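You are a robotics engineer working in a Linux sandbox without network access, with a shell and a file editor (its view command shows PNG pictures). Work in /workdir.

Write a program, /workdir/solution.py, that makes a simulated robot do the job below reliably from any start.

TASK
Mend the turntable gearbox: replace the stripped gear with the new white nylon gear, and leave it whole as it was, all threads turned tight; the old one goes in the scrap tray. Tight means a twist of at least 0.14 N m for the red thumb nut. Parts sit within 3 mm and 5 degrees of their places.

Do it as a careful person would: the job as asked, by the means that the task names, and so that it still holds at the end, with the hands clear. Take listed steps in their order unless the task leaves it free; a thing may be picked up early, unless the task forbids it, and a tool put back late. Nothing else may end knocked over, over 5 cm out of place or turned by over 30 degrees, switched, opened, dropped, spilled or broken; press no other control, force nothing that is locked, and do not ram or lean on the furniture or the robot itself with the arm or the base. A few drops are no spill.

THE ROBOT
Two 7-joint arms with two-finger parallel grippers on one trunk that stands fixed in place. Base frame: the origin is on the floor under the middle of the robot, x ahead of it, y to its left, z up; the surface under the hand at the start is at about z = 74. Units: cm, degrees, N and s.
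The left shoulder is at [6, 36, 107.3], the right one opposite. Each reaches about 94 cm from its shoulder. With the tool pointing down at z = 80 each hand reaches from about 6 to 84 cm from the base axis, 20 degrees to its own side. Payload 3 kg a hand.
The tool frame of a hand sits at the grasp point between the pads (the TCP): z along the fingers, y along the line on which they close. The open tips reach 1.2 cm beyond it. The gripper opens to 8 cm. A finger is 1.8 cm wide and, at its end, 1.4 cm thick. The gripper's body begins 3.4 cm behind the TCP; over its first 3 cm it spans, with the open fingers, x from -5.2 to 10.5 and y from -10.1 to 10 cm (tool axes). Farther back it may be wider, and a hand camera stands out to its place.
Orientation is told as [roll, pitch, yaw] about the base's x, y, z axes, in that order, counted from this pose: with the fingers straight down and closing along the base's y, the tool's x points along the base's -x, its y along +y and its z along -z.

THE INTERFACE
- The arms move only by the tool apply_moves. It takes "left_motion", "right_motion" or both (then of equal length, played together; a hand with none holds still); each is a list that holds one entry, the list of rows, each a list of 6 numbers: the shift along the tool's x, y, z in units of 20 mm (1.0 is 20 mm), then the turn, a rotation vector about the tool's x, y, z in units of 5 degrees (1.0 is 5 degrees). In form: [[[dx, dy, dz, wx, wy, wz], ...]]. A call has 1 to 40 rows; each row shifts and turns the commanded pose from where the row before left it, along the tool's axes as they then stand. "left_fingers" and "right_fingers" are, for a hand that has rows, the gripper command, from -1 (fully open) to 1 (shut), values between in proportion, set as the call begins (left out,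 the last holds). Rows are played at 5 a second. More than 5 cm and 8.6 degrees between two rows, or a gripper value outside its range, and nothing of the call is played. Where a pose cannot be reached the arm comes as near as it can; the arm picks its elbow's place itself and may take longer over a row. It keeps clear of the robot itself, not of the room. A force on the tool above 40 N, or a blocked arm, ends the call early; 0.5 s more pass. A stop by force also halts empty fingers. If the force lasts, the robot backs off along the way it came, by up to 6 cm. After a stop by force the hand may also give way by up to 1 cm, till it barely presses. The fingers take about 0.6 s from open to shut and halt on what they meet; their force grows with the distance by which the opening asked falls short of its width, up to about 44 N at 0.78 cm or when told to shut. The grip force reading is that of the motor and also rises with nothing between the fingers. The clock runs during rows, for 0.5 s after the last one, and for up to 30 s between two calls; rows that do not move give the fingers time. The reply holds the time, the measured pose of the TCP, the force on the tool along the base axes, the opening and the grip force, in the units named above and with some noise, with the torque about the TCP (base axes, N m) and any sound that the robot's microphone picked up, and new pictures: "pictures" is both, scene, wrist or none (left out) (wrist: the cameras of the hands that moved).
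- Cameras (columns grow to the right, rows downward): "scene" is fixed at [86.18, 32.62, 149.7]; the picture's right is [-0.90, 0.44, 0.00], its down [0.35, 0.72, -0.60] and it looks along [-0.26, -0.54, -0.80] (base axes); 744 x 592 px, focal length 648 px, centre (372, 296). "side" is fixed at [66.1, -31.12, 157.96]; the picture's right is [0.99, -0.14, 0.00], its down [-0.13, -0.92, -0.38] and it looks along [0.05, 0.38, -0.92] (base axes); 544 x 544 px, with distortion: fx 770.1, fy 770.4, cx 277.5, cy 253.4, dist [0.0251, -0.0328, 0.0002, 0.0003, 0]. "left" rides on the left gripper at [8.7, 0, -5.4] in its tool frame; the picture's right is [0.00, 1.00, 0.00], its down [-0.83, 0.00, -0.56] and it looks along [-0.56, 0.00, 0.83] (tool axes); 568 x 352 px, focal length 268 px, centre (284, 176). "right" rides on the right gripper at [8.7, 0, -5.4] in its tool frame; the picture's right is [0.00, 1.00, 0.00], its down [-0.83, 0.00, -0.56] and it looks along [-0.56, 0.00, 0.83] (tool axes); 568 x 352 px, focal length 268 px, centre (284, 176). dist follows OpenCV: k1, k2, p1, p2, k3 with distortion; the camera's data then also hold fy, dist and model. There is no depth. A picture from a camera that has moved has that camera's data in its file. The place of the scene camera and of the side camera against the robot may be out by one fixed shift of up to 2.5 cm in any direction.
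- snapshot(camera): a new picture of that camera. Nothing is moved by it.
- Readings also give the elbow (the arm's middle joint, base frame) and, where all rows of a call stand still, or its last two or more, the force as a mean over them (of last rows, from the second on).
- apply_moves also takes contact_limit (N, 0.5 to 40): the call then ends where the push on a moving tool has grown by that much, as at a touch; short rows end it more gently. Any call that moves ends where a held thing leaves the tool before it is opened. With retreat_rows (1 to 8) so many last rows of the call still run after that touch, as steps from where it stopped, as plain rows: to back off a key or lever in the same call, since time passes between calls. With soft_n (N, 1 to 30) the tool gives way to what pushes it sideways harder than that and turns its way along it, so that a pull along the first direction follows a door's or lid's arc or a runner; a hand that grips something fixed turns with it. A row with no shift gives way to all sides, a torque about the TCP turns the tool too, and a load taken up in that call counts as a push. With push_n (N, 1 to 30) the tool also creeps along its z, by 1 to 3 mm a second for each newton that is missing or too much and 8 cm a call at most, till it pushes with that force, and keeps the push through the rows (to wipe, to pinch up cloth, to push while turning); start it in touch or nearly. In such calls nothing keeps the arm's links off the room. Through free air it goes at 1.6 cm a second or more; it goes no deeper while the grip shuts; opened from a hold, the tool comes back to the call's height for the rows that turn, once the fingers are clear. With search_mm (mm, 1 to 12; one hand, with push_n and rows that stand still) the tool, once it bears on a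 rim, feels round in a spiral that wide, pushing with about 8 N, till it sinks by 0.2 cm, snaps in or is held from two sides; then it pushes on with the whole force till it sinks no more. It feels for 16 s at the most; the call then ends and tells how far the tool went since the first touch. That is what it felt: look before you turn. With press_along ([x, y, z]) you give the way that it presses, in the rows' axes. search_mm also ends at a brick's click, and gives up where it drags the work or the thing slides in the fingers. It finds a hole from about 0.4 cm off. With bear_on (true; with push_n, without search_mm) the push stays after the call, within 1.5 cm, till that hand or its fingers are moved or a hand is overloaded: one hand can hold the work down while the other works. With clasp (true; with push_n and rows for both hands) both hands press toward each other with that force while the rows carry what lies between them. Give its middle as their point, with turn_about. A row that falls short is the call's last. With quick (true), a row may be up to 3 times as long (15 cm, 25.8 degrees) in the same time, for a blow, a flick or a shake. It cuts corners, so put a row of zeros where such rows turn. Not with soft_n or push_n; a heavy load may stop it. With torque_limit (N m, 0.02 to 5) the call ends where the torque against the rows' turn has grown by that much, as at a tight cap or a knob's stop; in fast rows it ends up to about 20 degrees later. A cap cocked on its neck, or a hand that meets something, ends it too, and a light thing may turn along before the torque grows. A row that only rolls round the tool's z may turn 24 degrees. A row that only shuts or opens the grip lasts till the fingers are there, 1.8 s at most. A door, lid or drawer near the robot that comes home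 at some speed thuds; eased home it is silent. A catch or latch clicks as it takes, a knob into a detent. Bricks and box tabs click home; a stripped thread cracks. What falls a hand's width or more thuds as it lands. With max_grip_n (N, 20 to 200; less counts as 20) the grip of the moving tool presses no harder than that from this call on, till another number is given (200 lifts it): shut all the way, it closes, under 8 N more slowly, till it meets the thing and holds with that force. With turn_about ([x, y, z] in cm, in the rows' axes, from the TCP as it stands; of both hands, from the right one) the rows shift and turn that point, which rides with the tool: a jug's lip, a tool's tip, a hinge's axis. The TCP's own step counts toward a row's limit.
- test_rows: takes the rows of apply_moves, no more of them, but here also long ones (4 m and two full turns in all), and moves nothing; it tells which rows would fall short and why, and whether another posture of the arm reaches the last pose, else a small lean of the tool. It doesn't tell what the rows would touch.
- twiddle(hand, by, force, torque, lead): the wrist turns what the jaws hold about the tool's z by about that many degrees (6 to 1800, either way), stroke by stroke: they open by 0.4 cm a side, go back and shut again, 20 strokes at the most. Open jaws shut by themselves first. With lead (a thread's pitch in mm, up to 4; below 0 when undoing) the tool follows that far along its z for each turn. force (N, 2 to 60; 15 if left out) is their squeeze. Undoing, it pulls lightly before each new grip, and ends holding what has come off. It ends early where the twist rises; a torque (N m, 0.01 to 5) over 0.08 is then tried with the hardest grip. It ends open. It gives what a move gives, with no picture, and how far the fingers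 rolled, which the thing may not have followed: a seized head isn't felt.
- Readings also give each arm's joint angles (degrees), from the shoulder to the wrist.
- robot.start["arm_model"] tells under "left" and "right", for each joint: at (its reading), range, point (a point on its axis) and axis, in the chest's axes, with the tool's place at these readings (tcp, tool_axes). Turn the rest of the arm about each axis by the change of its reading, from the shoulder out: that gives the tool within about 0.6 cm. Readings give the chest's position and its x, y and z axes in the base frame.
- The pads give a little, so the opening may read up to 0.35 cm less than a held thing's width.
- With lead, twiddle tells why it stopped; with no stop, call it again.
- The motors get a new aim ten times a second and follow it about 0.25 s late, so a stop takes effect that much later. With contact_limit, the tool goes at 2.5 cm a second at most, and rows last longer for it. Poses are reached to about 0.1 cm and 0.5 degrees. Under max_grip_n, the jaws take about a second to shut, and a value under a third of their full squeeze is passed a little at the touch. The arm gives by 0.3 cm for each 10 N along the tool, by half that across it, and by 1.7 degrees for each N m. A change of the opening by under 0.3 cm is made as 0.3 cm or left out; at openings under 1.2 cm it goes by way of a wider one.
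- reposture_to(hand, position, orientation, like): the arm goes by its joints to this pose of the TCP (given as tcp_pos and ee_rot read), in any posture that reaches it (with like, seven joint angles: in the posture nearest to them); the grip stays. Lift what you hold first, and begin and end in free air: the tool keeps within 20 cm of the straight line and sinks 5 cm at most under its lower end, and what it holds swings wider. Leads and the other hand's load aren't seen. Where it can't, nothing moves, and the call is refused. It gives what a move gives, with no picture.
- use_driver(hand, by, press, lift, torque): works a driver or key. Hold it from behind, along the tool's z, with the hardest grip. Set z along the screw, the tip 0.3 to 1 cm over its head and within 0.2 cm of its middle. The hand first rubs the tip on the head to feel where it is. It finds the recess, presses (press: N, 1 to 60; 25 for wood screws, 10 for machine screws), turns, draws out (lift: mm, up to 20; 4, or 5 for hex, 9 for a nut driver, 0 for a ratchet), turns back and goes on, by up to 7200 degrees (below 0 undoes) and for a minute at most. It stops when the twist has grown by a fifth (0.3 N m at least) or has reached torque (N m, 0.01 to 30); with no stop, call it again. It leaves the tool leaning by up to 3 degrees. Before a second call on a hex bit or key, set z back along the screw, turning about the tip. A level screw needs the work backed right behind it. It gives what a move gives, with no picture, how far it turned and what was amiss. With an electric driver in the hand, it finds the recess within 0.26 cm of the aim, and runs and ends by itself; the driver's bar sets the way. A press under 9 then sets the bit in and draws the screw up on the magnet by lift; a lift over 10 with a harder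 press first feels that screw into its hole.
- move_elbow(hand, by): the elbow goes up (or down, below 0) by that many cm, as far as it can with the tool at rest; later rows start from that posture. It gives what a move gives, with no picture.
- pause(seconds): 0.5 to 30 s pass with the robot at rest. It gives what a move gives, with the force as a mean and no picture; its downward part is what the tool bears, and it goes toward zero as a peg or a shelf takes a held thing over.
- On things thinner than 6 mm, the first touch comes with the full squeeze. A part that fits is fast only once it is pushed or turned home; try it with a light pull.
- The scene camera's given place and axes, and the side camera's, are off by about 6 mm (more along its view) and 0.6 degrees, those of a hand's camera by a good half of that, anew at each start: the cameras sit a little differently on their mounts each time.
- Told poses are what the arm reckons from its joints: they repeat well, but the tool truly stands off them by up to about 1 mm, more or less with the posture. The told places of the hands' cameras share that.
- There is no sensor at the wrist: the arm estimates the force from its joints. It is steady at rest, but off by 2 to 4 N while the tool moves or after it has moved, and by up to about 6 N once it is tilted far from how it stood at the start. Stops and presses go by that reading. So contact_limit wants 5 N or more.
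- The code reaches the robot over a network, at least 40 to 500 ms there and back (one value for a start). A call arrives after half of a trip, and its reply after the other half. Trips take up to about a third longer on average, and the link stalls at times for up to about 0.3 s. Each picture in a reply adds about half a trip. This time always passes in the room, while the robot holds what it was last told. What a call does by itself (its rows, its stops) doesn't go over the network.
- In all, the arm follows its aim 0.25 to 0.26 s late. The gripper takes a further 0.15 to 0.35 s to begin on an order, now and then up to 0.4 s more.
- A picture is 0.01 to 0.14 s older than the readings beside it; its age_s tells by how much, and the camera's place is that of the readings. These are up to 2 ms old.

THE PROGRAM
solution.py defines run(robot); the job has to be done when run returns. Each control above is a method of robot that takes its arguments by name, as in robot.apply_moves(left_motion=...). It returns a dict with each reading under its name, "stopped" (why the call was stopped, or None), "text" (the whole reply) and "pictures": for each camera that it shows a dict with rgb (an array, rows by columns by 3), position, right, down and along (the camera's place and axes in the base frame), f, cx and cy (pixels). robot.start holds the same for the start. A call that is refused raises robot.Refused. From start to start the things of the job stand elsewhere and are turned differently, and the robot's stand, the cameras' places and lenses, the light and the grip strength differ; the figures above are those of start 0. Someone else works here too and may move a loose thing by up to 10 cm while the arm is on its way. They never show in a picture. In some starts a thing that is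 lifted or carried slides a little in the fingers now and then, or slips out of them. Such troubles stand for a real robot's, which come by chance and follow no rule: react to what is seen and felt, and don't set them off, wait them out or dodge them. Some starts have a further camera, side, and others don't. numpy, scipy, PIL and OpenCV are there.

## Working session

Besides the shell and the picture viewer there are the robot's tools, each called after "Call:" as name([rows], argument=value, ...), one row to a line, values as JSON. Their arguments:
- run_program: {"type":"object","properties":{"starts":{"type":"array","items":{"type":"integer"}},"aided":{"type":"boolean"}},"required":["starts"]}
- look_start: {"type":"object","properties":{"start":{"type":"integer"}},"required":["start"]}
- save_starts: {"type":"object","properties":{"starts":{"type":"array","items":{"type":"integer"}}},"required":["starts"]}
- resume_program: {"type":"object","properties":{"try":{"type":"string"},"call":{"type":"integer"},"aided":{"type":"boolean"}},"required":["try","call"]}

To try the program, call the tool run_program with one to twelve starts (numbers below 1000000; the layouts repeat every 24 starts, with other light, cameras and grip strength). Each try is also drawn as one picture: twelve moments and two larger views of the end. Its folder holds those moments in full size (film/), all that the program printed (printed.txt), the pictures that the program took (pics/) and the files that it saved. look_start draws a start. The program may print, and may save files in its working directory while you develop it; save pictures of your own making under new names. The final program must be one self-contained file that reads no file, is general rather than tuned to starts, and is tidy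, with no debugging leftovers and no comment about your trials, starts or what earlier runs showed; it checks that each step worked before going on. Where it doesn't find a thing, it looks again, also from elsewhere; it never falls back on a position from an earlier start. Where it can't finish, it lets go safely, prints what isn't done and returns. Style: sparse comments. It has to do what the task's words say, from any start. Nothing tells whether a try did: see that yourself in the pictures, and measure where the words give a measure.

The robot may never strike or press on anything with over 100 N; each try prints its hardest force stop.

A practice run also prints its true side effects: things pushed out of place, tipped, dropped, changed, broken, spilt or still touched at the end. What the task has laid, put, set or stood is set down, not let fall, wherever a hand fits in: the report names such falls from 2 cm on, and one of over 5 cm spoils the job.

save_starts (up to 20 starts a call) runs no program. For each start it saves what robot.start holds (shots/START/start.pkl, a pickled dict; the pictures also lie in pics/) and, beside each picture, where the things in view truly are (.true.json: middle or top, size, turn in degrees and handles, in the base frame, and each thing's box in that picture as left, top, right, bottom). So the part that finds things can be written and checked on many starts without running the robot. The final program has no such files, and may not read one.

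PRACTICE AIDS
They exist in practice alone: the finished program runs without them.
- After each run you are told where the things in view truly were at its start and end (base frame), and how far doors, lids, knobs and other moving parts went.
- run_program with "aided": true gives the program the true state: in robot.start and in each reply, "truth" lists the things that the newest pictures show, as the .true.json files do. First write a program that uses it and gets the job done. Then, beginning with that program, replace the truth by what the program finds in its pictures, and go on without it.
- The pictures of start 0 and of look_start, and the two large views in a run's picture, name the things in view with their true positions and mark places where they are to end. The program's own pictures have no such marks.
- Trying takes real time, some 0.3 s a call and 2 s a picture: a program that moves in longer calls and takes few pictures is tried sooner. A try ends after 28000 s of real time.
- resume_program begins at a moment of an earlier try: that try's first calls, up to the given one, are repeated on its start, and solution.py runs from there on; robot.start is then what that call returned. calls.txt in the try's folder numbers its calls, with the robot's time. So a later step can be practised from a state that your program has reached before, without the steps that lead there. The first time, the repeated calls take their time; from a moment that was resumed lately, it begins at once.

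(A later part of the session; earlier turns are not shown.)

```bash
cd /workdir && ls && ls dev src && wc -l src/* && cat src/a_see.py
```

```text
__pycache__
dev
pics
runs
shots
solution.py
src
start0
summ.py
summ.txt
v
dev:
base.py
build.sh
c_job_v1.py
crop.py
e1.py
e10.py
e2.py
e3.py
e4.py
e5.py
e6.py
e7.py
e8.py
e9.py
f_drop.py
held.py
lib.py
lint.py
locerr.py
mont.py
ov.py
show.sh
src_v1
t1.py
t2.py
t20.py
t21.py
t3.py
t4.py
t5.py
t6.py
t7.py
t8.py
t9.py

src:
a_see.py
b_move.py
c_job.py
z_dev.py
  316 src/a_see.py
  281 src/b_move.py
  576 src/c_job.py
  111 src/z_dev.py
 1284 total
"""Replace the stripped gear of the turntable gearbox. Units: cm, degrees, N."""
import itertools
import re
from collections import deque, namedtuple
from contextlib import suppress
from functools import partial

import cv2
import numpy as np
from scipy.spatial.transform import Rotation

TABLE = 74.0

# Places along the gearbox from its middle, and heights above the table.
STUD, AXLE = 7.2, 0.3
DECK, COVER_Z, NUT_Z, STUD_TOP = 3.4, 5.5, 6.1, 6.8
TEETH = 36
HUB_Z, DISC_Z = 1.9, 0.7


# ---------------------------------------------------------------- geometry

def wrap(angle, middle=0.0, period=360.0):
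    return (angle - middle + period / 2) % period - period / 2 + middle


def heading(v):
    return float(np.degrees(np.arctan2(v[1], v[0])))


def turned(yaw, pitch=0.0, roll=0.0):
    return Rotation.from_euler('xyz', [roll, pitch, yaw], degrees=True).as_matrix()


def pose_at(xy, z=TABLE, yaw=0.0):
    """A pose is x, y, z, yaw, pitch, roll."""
    return np.array([xy[0], xy[1], z, yaw, 0.0, 0.0])


def raised(pose, z):
    return np.array([*pose[:2], z, *pose[3:]])


def placed(points, pose):
    return np.asarray(points, float) @ turned(*pose[3:]).T + pose[:3]


def along(pose, x, y=0.0):
    return placed([x, y, 0.0], pose)[:2]


def gap(a, b):
    return float(np.hypot(a[0] - b[0], a[1] - b[1]))


def cylinder(radius, *heights, x=0.0):
    t = np.linspace(0, 2 * np.pi, 48, endpoint=False)
    return np.array([[x + radius * np.cos(a), radius * np.sin(a), z] for z in heights for a in t])


def rounded_box(length, width, height, radius):
    rays = np.array([v for v in itertools.product((0, 1, 2), repeat=3) if any(v)], float)
    corner = np.array([length, width, height]) / 2 - radius + radius * rays / np.linalg.norm(rays, axis=1)[:, None]
    return np.vstack([corner * s for s in itertools.product((-1, 1), repeat=3)]) + [0, 0, height / 2]


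def plate(length, width, height, radius):
    return np.vstack([cylinder(radius, 0, height) + [sx * (length / 2 - radius), sy * (width / 2 - radius), 0]
                      for sx in (-1, 1) for sy in (-1, 1)])


# ---------------------------------------------------------------- seeing

# A convex solid, the picture channel in which it stands out, and its colour class.
Shape = namedtuple('Shape', 'points channel colour')

BODY = [Shape(rounded_box(17.0, 6.8, DECK - 0.11, 0.41) + [0, 0, 0.11], 'cool', 'cool')]
NUT = [Shape(cylinder(1.065, 0.55, 1.44), 'warm', 'red'), Shape(cylinder(0.6, 0, 0.55), 'warm', 'red')]
TRAY = [Shape(plate(11.0, 8.5, 2.8, 0.8), 'warm', 'red')]
BORE = [Shape(cylinder(0.25, HUB_Z), 'dark', None)]


class Eye:
    """What is learnt about a hand's camera: the table's colour in it, and how it sits on its mount."""

    def __init__(self):
        self.tint = None
        self.mount = np.zeros(6)


class View:
    """A picture, balanced so that the table is neutral."""

    def __init__(self, picture, eye):
        self.eye = eye
        self.origin = np.array(picture['position'], float)
        self.axes = np.array([picture['right'], picture['down'], picture['along']], float).T
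        self.focal = picture['f']
        self.centre = np.array([picture['cx'], picture['cy']]) - 0.5
        rgb = cv2.GaussianBlur(picture['rgb'].astype(np.float32), (0, 0), 0.7) + 6
        self.size = np.array(rgb.shape[1::-1])
        chroma = np.log(rgb[..., ::2] / rgb[..., 1:2])
        if eye.tint is None:
            counts, *bins = np.histogram2d(*chroma.reshape(-1, 2).T, bins=20, range=[[-1, 1]] * 2)
            warm = bins[0][:-1, None] - bins[1][None, :-1] > 0.25
            peak = np.unravel_index(np.argmax(counts * (1 + 9 * warm)), counts.shape)
            eye.tint = np.array([b[i] + 0.05 for b, i in zip(bins, peak)])
        like = (np.abs(chroma - eye.tint) < [0.1, 0.15]).all(axis=2)
        if like.mean() > 0.15:
            eye.tint = np.median(chroma[like], axis=0)
        a, b = np.moveaxis(chroma - eye.tint, 2, 0)
        green = rgb[..., 1]
        self.channels = {'warm': green * (np.exp(a) - 1), 'cool': green * (np.exp(b) - np.exp(a)), 'dark': -green}
        self.masks = {
            'wood': (np.abs(a) < 0.1) & (np.abs(b) < 0.15),
            'red': (a > 0.3) & (b > -0.13),
            'blue': (b - a > 0.62) & (b - a < 1.15),
            'cool': (b - a > 0.17) & (a < 0.02),
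            'grey': (b - a > 0.25) & (b - a < 0.68) & (a < 0),
        }

    def frame(self, mount=None):
        mount = self.eye.mount if mount is None else mount
        return self.origin + self.axes @ mount[:3], self.axes @ Rotation.from_rotvec(mount[3:], degrees=True).as_matrix()

    def project(self, points, mount=None):
        origin, axes = self.frame(mount)
        q = (points - origin) @ axes
        return self.centre + self.focal * q[..., :2] / np.maximum(q[..., 2:], 0.5)

    def hit(self, pixels, z):
        origin, axes = self.frame()
        rays = np.column_stack([(pixels - self.centre) / self.focal, np.ones(len(pixels))]) @ axes.T
        return origin + rays * ((z - origin[2]) / np.minimum(rays[:, 2], -0.05))[:, None]

    def shows(self, pixels, margin=2):
        return ((pixels > margin) & (pixels < self.size - 1 - margin)).all(axis=-1)

    def sample(self, image, pixels):
        uv = np.atleast_3d(pixels.astype(np.float32).T).T
        return cv2.remap(image.astype(np.float32), uv[..., 0], uv[..., 1], cv2.INTER_LINEAR).reshape(pixels.shape[:-1])

    def share(self, colour, points):
        return float(self.sample(self.masks[colour], self.project(np.reshape(points, (-1, 3)))).mean())

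    def blobs(self, colour, z, length, width):
        """Poses of the patches of a colour that have about this size when laid on the plane z."""
        mask = cv2.morphologyEx(self.masks[colour].astype(np.uint8), cv2.MORPH_OPEN, np.ones((3, 3), np.uint8))
        mask = cv2.morphologyEx(mask, cv2.MORPH_CLOSE, np.ones((5, 5), np.uint8))
        for contour in cv2.findContours(mask, cv2.RETR_EXTERNAL, cv2.CHAIN_APPROX_NONE)[0]:
            flat = self.hit(contour[:, 0].astype(float), z)[:, :2].astype(np.float32)
            middle, (a, b), angle = cv2.minAreaRect(flat)
            if length[0] < max(a, b) < length[1] and width[0] < min(a, b) < width[1]:
                yield pose_at(middle, yaw=angle + 90 * (a < b))

    def outline(self, shape, pose):
        """Points of a shape along its outline, their pixels and the outward normals there."""
        pixels = self.project(placed(shape.points, pose))
        hull = cv2.convexHull(pixels.astype(np.float32), returnPoints=False)[:, 0]
        hull = np.append(hull, hull[0])
        sides = np.diff(pixels[hull], axis=0)
        lengths = np.linalg.norm(sides, axis=1) + 1e-9
        ends = np.cumsum(lengths)
        marks = (np.arange(n := int(np.clip(ends[-1] / 1.5, 16, 160))) + 0.5) * ends[-1] / n
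        k = np.searchsorted(ends, marks)
        t = (1 - (ends[k] - marks) / lengths[k])[:, None]
        points = shape.points[hull[k]] * (1 - t) + shape.points[hull[k + 1]] * t
        normals = sides[k, ::-1] * [1, -1] / lengths[k, None]
        return points, self.project(placed(points, pose)), normals

    def edges(self, shape, pose, reach, others=()):
        """The edges near a shape's outline where no other shape joins it, and the number of places searched."""
        points, pixels, normals = self.outline(shape, pose)
        seen = self.shows(pixels, 4)
        for other in others:
            _, rim, out = self.outline(other, pose)
            seen &= (pixels @ out.T - (rim * out).sum(axis=1)).max(axis=1) > 2
        if not seen.any():
            return points[seen], pixels[seen], normals[seen], 0
        points, pixels, normals = points[seen], pixels[seen], normals[seen]
        steps = np.arange(-reach - 1.5, reach + 1.6, 0.5)
        lines = pixels[:, None] + steps[:, None] * normals[:, None]
        profile = self.sample(self.channels[shape.channel], lines)
        fall = (profile[:, :-4] - profile[:, 4:]) * self.shows(lines[:, 2:-2])
        rank = fall * (1 - 0.4 * (steps[2:-2] / reach) ** 2)
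        if shape.colour:
            rank = rank * self.sample(self.masks[shape.colour], lines[:, 2:-2] - 2 * normals[:, None])
        k = np.clip(np.argmax(rank, axis=1), 1, fall.shape[1] - 2)
        rows = np.arange(len(k))
        before, peak, after = fall[rows, k - 1], fall[rows, k], fall[rows, k + 1]
        bend = np.minimum(before - 2 * peak + after, -1e-6)
        offset = steps[k + 2] + 0.5 * np.clip((before - after) / (2 * bend), -1.5, 1.5)
        good = (rank[rows, k] > 5) & (np.abs(offset) < reach)
        return points[good], (pixels + offset[:, None] * normals)[good], normals[good], len(rows)


def fit(views, shapes, pose, slack, reaches=(8, 4, 2, 2), calibrate=False):
    """Move a pose, within its slack, till the shapes' outlines lie on the pictures' edges.

    Returns the pose and the share of the outlines that was matched. With calibrate, the camera's mount is fitted too.
    """
    eye = views[0].eye
    x = np.concatenate([pose, np.zeros(6)]).astype(float)
    prior, mount = x.copy(), eye.mount.copy()
    slack = np.concatenate([slack, np.repeat([0.4, 0.5], 3) * calibrate])
    free = np.flatnonzero(slack)
    score = 0.0
    for reach in reaches:
        found = [(view, *view.edges(shape, x[:6], reach, [s for s in shapes if s is not shape]))
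                 for view in views for shape in shapes]
        searched = sum(f[4] for f in found)
        found = [f for f in found if len(f[1])]
        if sum(len(f[1]) for f in found) < 8:
            return x[:6], 0.0

        def misfit(x):
            return np.concatenate([
                ((view.project(placed(points, x[:6]), mount + x[6:] if calibrate else None) - pixels) * normals).sum(axis=1)
                for view, points, pixels, normals, _ in found])

        error = misfit(x)
        slope = np.column_stack([(misfit(x + 1e-3 * np.eye(12)[i]) - error) / 1e-3 for i in free])
        step = np.zeros(len(free))
        for scale in (reach, reach / 2, reach / 3, reach / 3, reach / 3):
            weight = 1 / (1 + ((error + slope @ step) / scale) ** 2) ** 2
            step = -np.linalg.solve(slope.T @ (weight[:, None] * slope) + np.diag(slack[free] ** -2.0),
                                    slope.T @ (weight * error) + (x - prior)[free] / slack[free] ** 2)
        x[free] += step
        if calibrate:
            eye.mount = mount + x[6:]
        score = float((np.abs(error + slope @ step) < 1.2).sum() / searched)
    return x[:6], score


FLAT = np.array([2.0, 2.0, 0, 10.0, 0, 0])
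ROUND = np.array([2.0, 2.0, 0, 0, 0, 0])


def find_bore(view, pose, span):
    """The pose of a gear near this one, from the dark spot in its hub, and that spot's contrast."""
    steps = np.arange(-span, span + 0.01, 0.05)
    shifts = np.array([[x, y, 0] for x in steps for y in steps])

    def darkness(radius):
        ring = placed(cylinder(radius, HUB_Z)[::4], pose)
        return view.sample(view.channels['dark'], view.project(ring + shifts[:, None]))

    contrast = 1 - (darkness(0.1).mean(axis=1) - 1) / (np.sort(darkness(0.45), axis=1)[:, -2] - 1)
    best = np.argmax(contrast)
    pose, score = fit([view], BORE, pose + [*shifts[best], 0, 0, 0], ROUND / 10, (3, 2, 2))
    return pose, contrast[best] * (score > 0.6)


def tooth_angle(view, pose):
    """The direction of one of a gear's teeth."""
    t = np.linspace(0, 2 * np.pi, 360, endpoint=False)
    ring = np.column_stack([1.66 * np.cos(t), 1.66 * np.sin(t), np.full(len(t), DISC_Z)]) + pose[:3]
    light = -view.sample(view.channels['dark'], view.project(ring))
    return np.degrees(np.angle(np.sum((light - light.mean()) * np.exp(1j * TEETH * t)))) / TEETH


def best_of(found, least):
    found = [f for f in found if f[1] > least]
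    return max(found, key=lambda f: f[1])[0] if found else None


def facing(views, case):
    """The gearbox's pose, turned so that its x runs from the brass gear to the black one."""
    votes = 0
    for view in views:
        brass, black = (view.project(placed(cylinder(1.0, DECK + DISC_Z, x=x), case)) for x in (-3.3, 3.3))
        if view.shows(brass).all() and view.shows(black).all():
            cool = view.channels['cool']
            votes += np.clip(np.median(view.sample(cool, black)) - np.median(view.sample(cool, brass)), -15, 15)
    return pose_at(case, yaw=wrap(case[3] + 180 * (votes < 0)))


def find_case(views, shapes):
    pose = best_of([fit([view], BODY, guess, FLAT + [0, 0, 0.5, 0, 0, 0], (12, 12, 8, 6, 4, 3, 2))
                    for view in views for guess in view.blobs('blue', TABLE + 2, (14, 25), (5, 14))], 0.5)
    return None if pose is None else fit(views, shapes, facing(views, pose), FLAT, (8, 8, 4, 4))[0]


def find_tray(views):
    return best_of([fit([view], TRAY, guess, FLAT, (10, 6, 3, 2))
                    for view in views for guess in view.blobs('red', TABLE + 1.4, (9, 17), (6, 14))], 0.35)


def new_gears(view):
    for guess in view.blobs('grey', TABLE + 0.6, (2.8, 6), (2.5, 5)):
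        pose, contrast = find_bore(view, guess, 0.7)
        score = view.share('grey', placed(cylinder(1.3, DISC_Z), pose)) - view.share('grey', placed(cylinder(2.6, DISC_Z), pose))
        if score > 0.5 and contrast > 0.2:
            pose[3] = tooth_angle(view, pose)
            yield pose, score + contrast


def loose_nuts(view):
    for guess in view.blobs('red', TABLE + 1.1, (1.7, 3.8), (1.5, 3)):
        pose, score = fit([view], NUT, guess, ROUND, (6, 4, 2, 2))
        if score > 0.6:
            yield pose, score


def old_gears(view):
    return []


def covers(view):
    return []


def holds_gear(view, tray):
    """Whether a patch as large as a gear hides the tray's red floor."""
    floor = np.array([[x, y, 0.9] for x in np.arange(-4, 4.1, 0.25) for y in np.arange(-2.75, 2.8, 0.25)])
    return 1 - view.share('red', placed(floor, tray)) > 0.1
```

```bash
cd /workdir && cat src/b_move.py
```

```text
# ---------------------------------------------------------------- moving

DOWN = np.diag([-1.0, 1.0, -1.0])
CLEAR = TABLE + 11.5
REACH = 78.6
SWING = 120.0

# The jaws' opening to pass a part, its width, the TCP's height over its foot, its radius, its seat and its finder.
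Part = namedtuple('Part', 'name opening width height radius seat find')
NEW_GEAR = Part('new gear', 2.8, 1.4, 2.3, 1.8, (AXLE, 0, DECK), new_gears)
OLD_GEAR = NEW_GEAR._replace(name='stripped gear', find=old_gears)
COVER = Part('cover', 6.4, 4.38, 1.5, 8.8, (0, 0, COVER_Z), covers)
NUTS = [Part(name, 3.6, 2.08, 1.5, 1.2, (x, 0, NUT_Z), loose_nuts) for name, x in (('first nut', -STUD), ('second nut', STUD))]
PARTS = [NEW_GEAR, OLD_GEAR, COVER, *NUTS]


class Trouble(Exception):
    pass


class Missing(Trouble):
    pass


class Hand:
    def __init__(self, robot, name):
        self.robot, self.name = robot, name
        self.side = 1 if name == 'left' else -1
        self.shoulder = np.add(robot.start['chest position'], robot.start['arm_model'][name]['point'][0])[:2]
        self.eye = Eye()
        self.holding = None
        self.offset, self.twist = np.zeros(3), 0.0
        self.unloaded = deque([0.0], 9)
        self.read(robot.start)
        self.aim = self.pose.copy()

    def read(self, reply):
        place = reply[self.name + '_tcp_pos']
        roll, pitch, yaw = reply[self.name + '_ee_rot']
        wrist = reply[self.name + '_joint angles'][6]
        self.pose = np.array([*place, wrap(yaw, self.bearing(place) + self.side * wrist), pitch, roll])
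        self.width = reply[self.name + '_grip_width']
        self.force = np.array(reply[self.name + '_force'])
        return reply

    def call(self, control, **arguments):
        try:
            return self.read(control(**arguments))
        except self.robot.Refused as refusal:
            raise Trouble('the %s hand refused: %s' % (self.name, refusal)) from None

    def bearing(self, xy):
        return heading(np.subtract(xy[:2], self.shoulder))

    def distance(self, xy):
        return gap(xy, self.shoulder)

    def mid_yaw(self, xy):
        """The yaw at which the wrist has as much room either way."""
        return self.bearing(xy) - 45 * self.side

    def yaw_along(self, xy, yaw):
        """The one of yaw and its opposite that suits the wrist, looking outward if it can."""
        return wrap(yaw, self.bearing(xy) - 20 * self.side, 180)

    def pitch(self):
        return self.aim[4] * (abs(self.aim[4]) > 1.5)

    def within_reach(self, xy, reach=REACH):
        return self.shoulder + (xy[:2] - self.shoulder) * min(1.0, reach / self.distance(xy))

    def play(self, poses, opening=None, **options):
        """Run through poses, one a row. Returns whether a limit among the options ended it early."""
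        for first in range(0, len(poses), 40):
            rows, last = [], self.aim
            for pose in poses[first:first + 40]:
                a, b = turned(*last[3:]) @ DOWN, turned(*pose[3:]) @ DOWN
                turn = Rotation.from_matrix(a.T @ b).as_rotvec(degrees=True)
                rows.append([float(v) for v in (*((pose[:3] - last[:3]) @ a / 2), *(turn / 5))])
                last = pose
            if opening is not None:
                options[self.name + '_fingers'] = float(1 - opening / 4)
            stopped = self.call(self.robot.apply_moves, **{self.name + '_motion': [rows]}, **options)['stopped']
            self.aim = self.pose.copy() if stopped or 'push_n' in options else np.array(last, float)
            if not (stopped or self.holding or options):
                self.unloaded.append(self.force[2])
            self.check_hold()
            if stopped and not {'contact_limit', 'push_n'} & set(options):
                raise Trouble('the %s hand was stopped: %s' % (self.name, stopped))
            if stopped:
                return True
        return False

    def check_hold(self):
        if self.holding and self.width < self.holding.width - 0.6:
            lost, self.holding = self.holding, None
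            raise Trouble('the %s slipped out of the %s hand' % (lost.name, self.name))

    def move(self, pose, step=3.0, turn=20.0, ease=False, **options):
        change = pose - self.aim
        if np.abs([*change[4:], *pose[4:]]).max() > 0.5 or np.linalg.norm(change[:3]) > 0.4:
            turn = min(turn, 8.0)
        count = max(np.linalg.norm(change[:3]) / step, np.abs(change[3:]).sum() / turn, 0.5)
        t = np.linspace(0, 1, int(np.ceil(count * (1.5 if ease else 1))) + 1)[1:]
        return self.play([self.aim + change * k for k in (t * t * (3 - 2 * t) if ease else t)], **options)

    def shift(self, dz=0.0, dyaw=0.0, **options):
        return self.move(self.aim + [0, 0, dz, dyaw, 0, 0], **options)

    def to_height(self, z, **options):
        return self.shift(z - self.aim[2], **options)

    def travel(self, pose, **options):
        """Up to a clear height, then over to a pose at least as high."""
        if self.aim[2] < CLEAR - 0.2:
            self.to_height(CLEAR, step=2.0, ease=True)
        self.move(pose, ease=True, **options)
        if np.linalg.norm(self.pose[:3] - pose[:3]) > 0.5:
            self.play([pose] * 5)
        if np.linalg.norm(self.pose[:3] - pose[:3]) > 1.5:
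            self.aim = self.pose.copy()
            raise Trouble('the %s hand fell short of its aim' % self.name)

    def settle(self, pose, tolerance=0.025):
        """Come to a pose closely; little hops free the joints' friction."""
        self.move(pose, step=1.0)
        for _ in range(6):
            error = self.pose - pose
            if np.hypot(*error[:2]) < tolerance and abs(error[2]) < 0.08 and np.abs(error[3:]).max() < 0.3:
                break
            self.aim += 0.6 * error
            self.play([pose + [0, 0, dz, 0, 0, 0] for dz in (0.25, 0.1, 0)])

    def lower(self, z):
        """Down through what ought to be free air."""
        for _ in range(2):
            if not self.to_height(z, step=0.5, contact_limit=10) or self.pose[2] < z + 0.15:
                return
        raise Trouble('the %s hand met something on its way down' % self.name)

    def touch(self, z):
        """Down till the hand bears on something, to z at the most. Returns the height reached."""
        for _ in range(4):
            before = self.pose[2]
            if not self.to_height(z, step=0.12, contact_limit=6) or self.pose[2] > before - 0.15:
                break
        return self.pose[2]

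    def jaws(self, opening, **options):
        self.play([self.aim.copy()], opening, **options)

    def grip(self, part, force=40):
        self.jaws(0, max_grip_n=force)
        if self.width > part.width + 0.2:
            self.jaws(0)
        if abs(self.width - part.width) > 0.25:
            self.jaws(part.opening)
            raise Trouble('the %s hand missed the %s' % (self.name, part.name))
        self.holding = part

    def take(self, part, place, pose):
        """From above a part's place, go down to a pose and grip it there."""
        self.lower(pose[2] + 0.3)
        self.settle(pose, 0.04)
        self.grip(part)
        self.offset = (place[:3] - self.pose[:3]) @ turned(self.pose[3]) * [1, 0, 1]
        self.twist = place[3] - self.pose[3]

    def placing(self, place, yaw):
        """The pose that puts the held part at a place."""
        tcp = place[:3] - turned(yaw) @ self.offset
        return pose_at(tcp, tcp[2], yaw)

    def release(self):
        part, self.holding = self.holding, None
        if part:
            self.jaws(part.opening)
            if self.width < part.opening - 0.3:
                self.jaws(part.opening)
            self.aim[2] = self.pose[2]

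    def is_anchored(self):
        """Lift a little: does the gearbox's weight hang on what the hand holds? If so, go back down."""
        start, pulls = self.pose[2], []
        for rise, least in ((0.4, 6.0), (0.7, 5.0), (1.0, 4.0)):
            self.to_height(start + rise, step=0.15)
            self.read(self.robot.pause(seconds=0.5))
            pulls.append(np.median(self.unloaded) - self.force[2])
            if np.mean(pulls) > least:
                self.to_height(start, step=0.2)
                return True
        return False

    def twiddle(self, **options):
        """Returns why it stopped and how far the fingers rolled."""
        reply = self.call(self.robot.twiddle, hand=self.name, **options)
        self.aim = self.pose.copy()
        rolled = re.search(r'fingers rolled: -?([\d.]+)', reply['text'])
        return reply['stopped'] or '', float(rolled[1]) if rolled else 0.0

    def look(self):
        self.read(self.robot.pause(seconds=0.5))
        reply = self.robot.snapshot(camera=self.name)
        self.check_hold()
        return View(reply['pictures'][self.name], self.eye)


# ---------------------------------------------------------------- room on the table

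CELL, CORNER, CELLS = 0.5, np.array([35.0, -65.0]), (150, 260)
LOW, TALL = TABLE + 4.3, TABLE + 8.7
CASE_PLAN = np.array([[x, y, 0] for x in (-8.5, 8.5) for y in (-3.4, 3.4)])
MOTOR_PLAN = np.array([[x, y, 0] for x in (-6.5, -3.5) for y in (3.0, 7.0)])


def plan_of(part, margin=0.0):
    """The room that a part takes."""
    if part is COVER:
        return plate(17 + 2 * margin, 4.4 + 2 * margin, 0.6, 0.5)
    return cylinder(1.8 + margin, 0, 2.4)


def paint(image, points, value):
    cv2.fillConvexPoly(image, cv2.convexHull(np.clip(np.round(points), -2000, 2000).astype(np.int32)), value)


def cell_of(points):
    return (points[..., :2] - CORNER) / CELL


class Room:
    """Where clutter stands: all that no picture shows to be in front of bare table or of a known thing."""

    def __init__(self, views, known):
        grid = CORNER + CELL * np.moveaxis(np.indices(CELLS), 0, 2)
        empty = np.zeros((2, *CELLS), bool)
        for view in views:
            bare = cv2.morphologyEx(view.masks['wood'].astype(np.uint8), cv2.MORPH_OPEN, np.ones((3, 3), np.uint8))
            for points in known:
                paint(bare, view.project(points), 1)
            for level, z in enumerate((TABLE + 0.3, LOW)):
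                empty[level] |= view.sample(bare, view.project(np.dstack([grid, np.full(CELLS, z)]))) > 0.5
        _, labels, stats, _ = cv2.connectedComponentsWithStats(empty[0].astype(np.uint8))
        top = np.zeros(CELLS, np.uint8)
        paint(top, np.argwhere(labels == 1 + np.argmax(stats[1:, cv2.CC_STAT_AREA]))[:, ::-1], 1)
        self.inland = cv2.distanceTransform(top, cv2.DIST_L2, 5) * CELL
        self.clutter = ~empty & (self.inland > 1.5)
        self.clutter[1] &= cv2.dilate(self.clutter[0].astype(np.uint8), np.ones((5, 5), np.uint8)) > 0

    def with_things(self, low, tall=()):
        """Distances to the nearest obstacle near the table top and at the height of the gearbox's cover."""
        fields = []
        for clutter, things in zip(self.clutter, (low, tall)):
            free = (~clutter).astype(np.uint8)
            for points in things:
                paint(free, cell_of(points)[:, ::-1], 0)
            fields.append(cv2.distanceTransform(free, cv2.DIST_L2, 5) * CELL)
        return fields


def value_at(field, points):
    index = np.clip(np.round(cell_of(points)).astype(int), 0, np.array(CELLS) - 1)
    return field[index[..., 0], index[..., 1]]


def crowding(fields, spots, z, yaw, pitch, opening):
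    """How far the hand would come too near to things, at each of some spots."""
    body = np.array([[x, y, 3.4] for x in np.linspace(-10.5, 5.2, 11) for y in np.linspace(-10.1, 10.1, 15)])
    weight = np.where((np.abs(body[:, 0]) > 4.5) & (np.abs(body[:, 1]) > 5), 0.15, 1.0)
    fingers = np.array([[x, s * (opening / 2 + y), h] for x in (-1, 1) for s in (-1, 1)
                        for y, h in ((0, -0.7), (1.5, -0.7), (2.8, 1.5))])
    weight = np.concatenate([weight, np.full(len(fingers), 5.0)])
    points = placed(np.vstack([body, fingers]), np.array([0, 0, z, yaw, pitch, 0]))
    heights = points[:, 2]
    if heights[:len(body)].min() < TABLE + 0.8:
        return np.full(len(spots), np.inf)
    xy = spots[:, None, :2] + points[:, :2]
    room = np.where(heights < LOW, value_at(fields[0], xy), value_at(fields[1], xy))
    return np.maximum(1.3 - room, 0) @ (weight * (heights < TALL))
```

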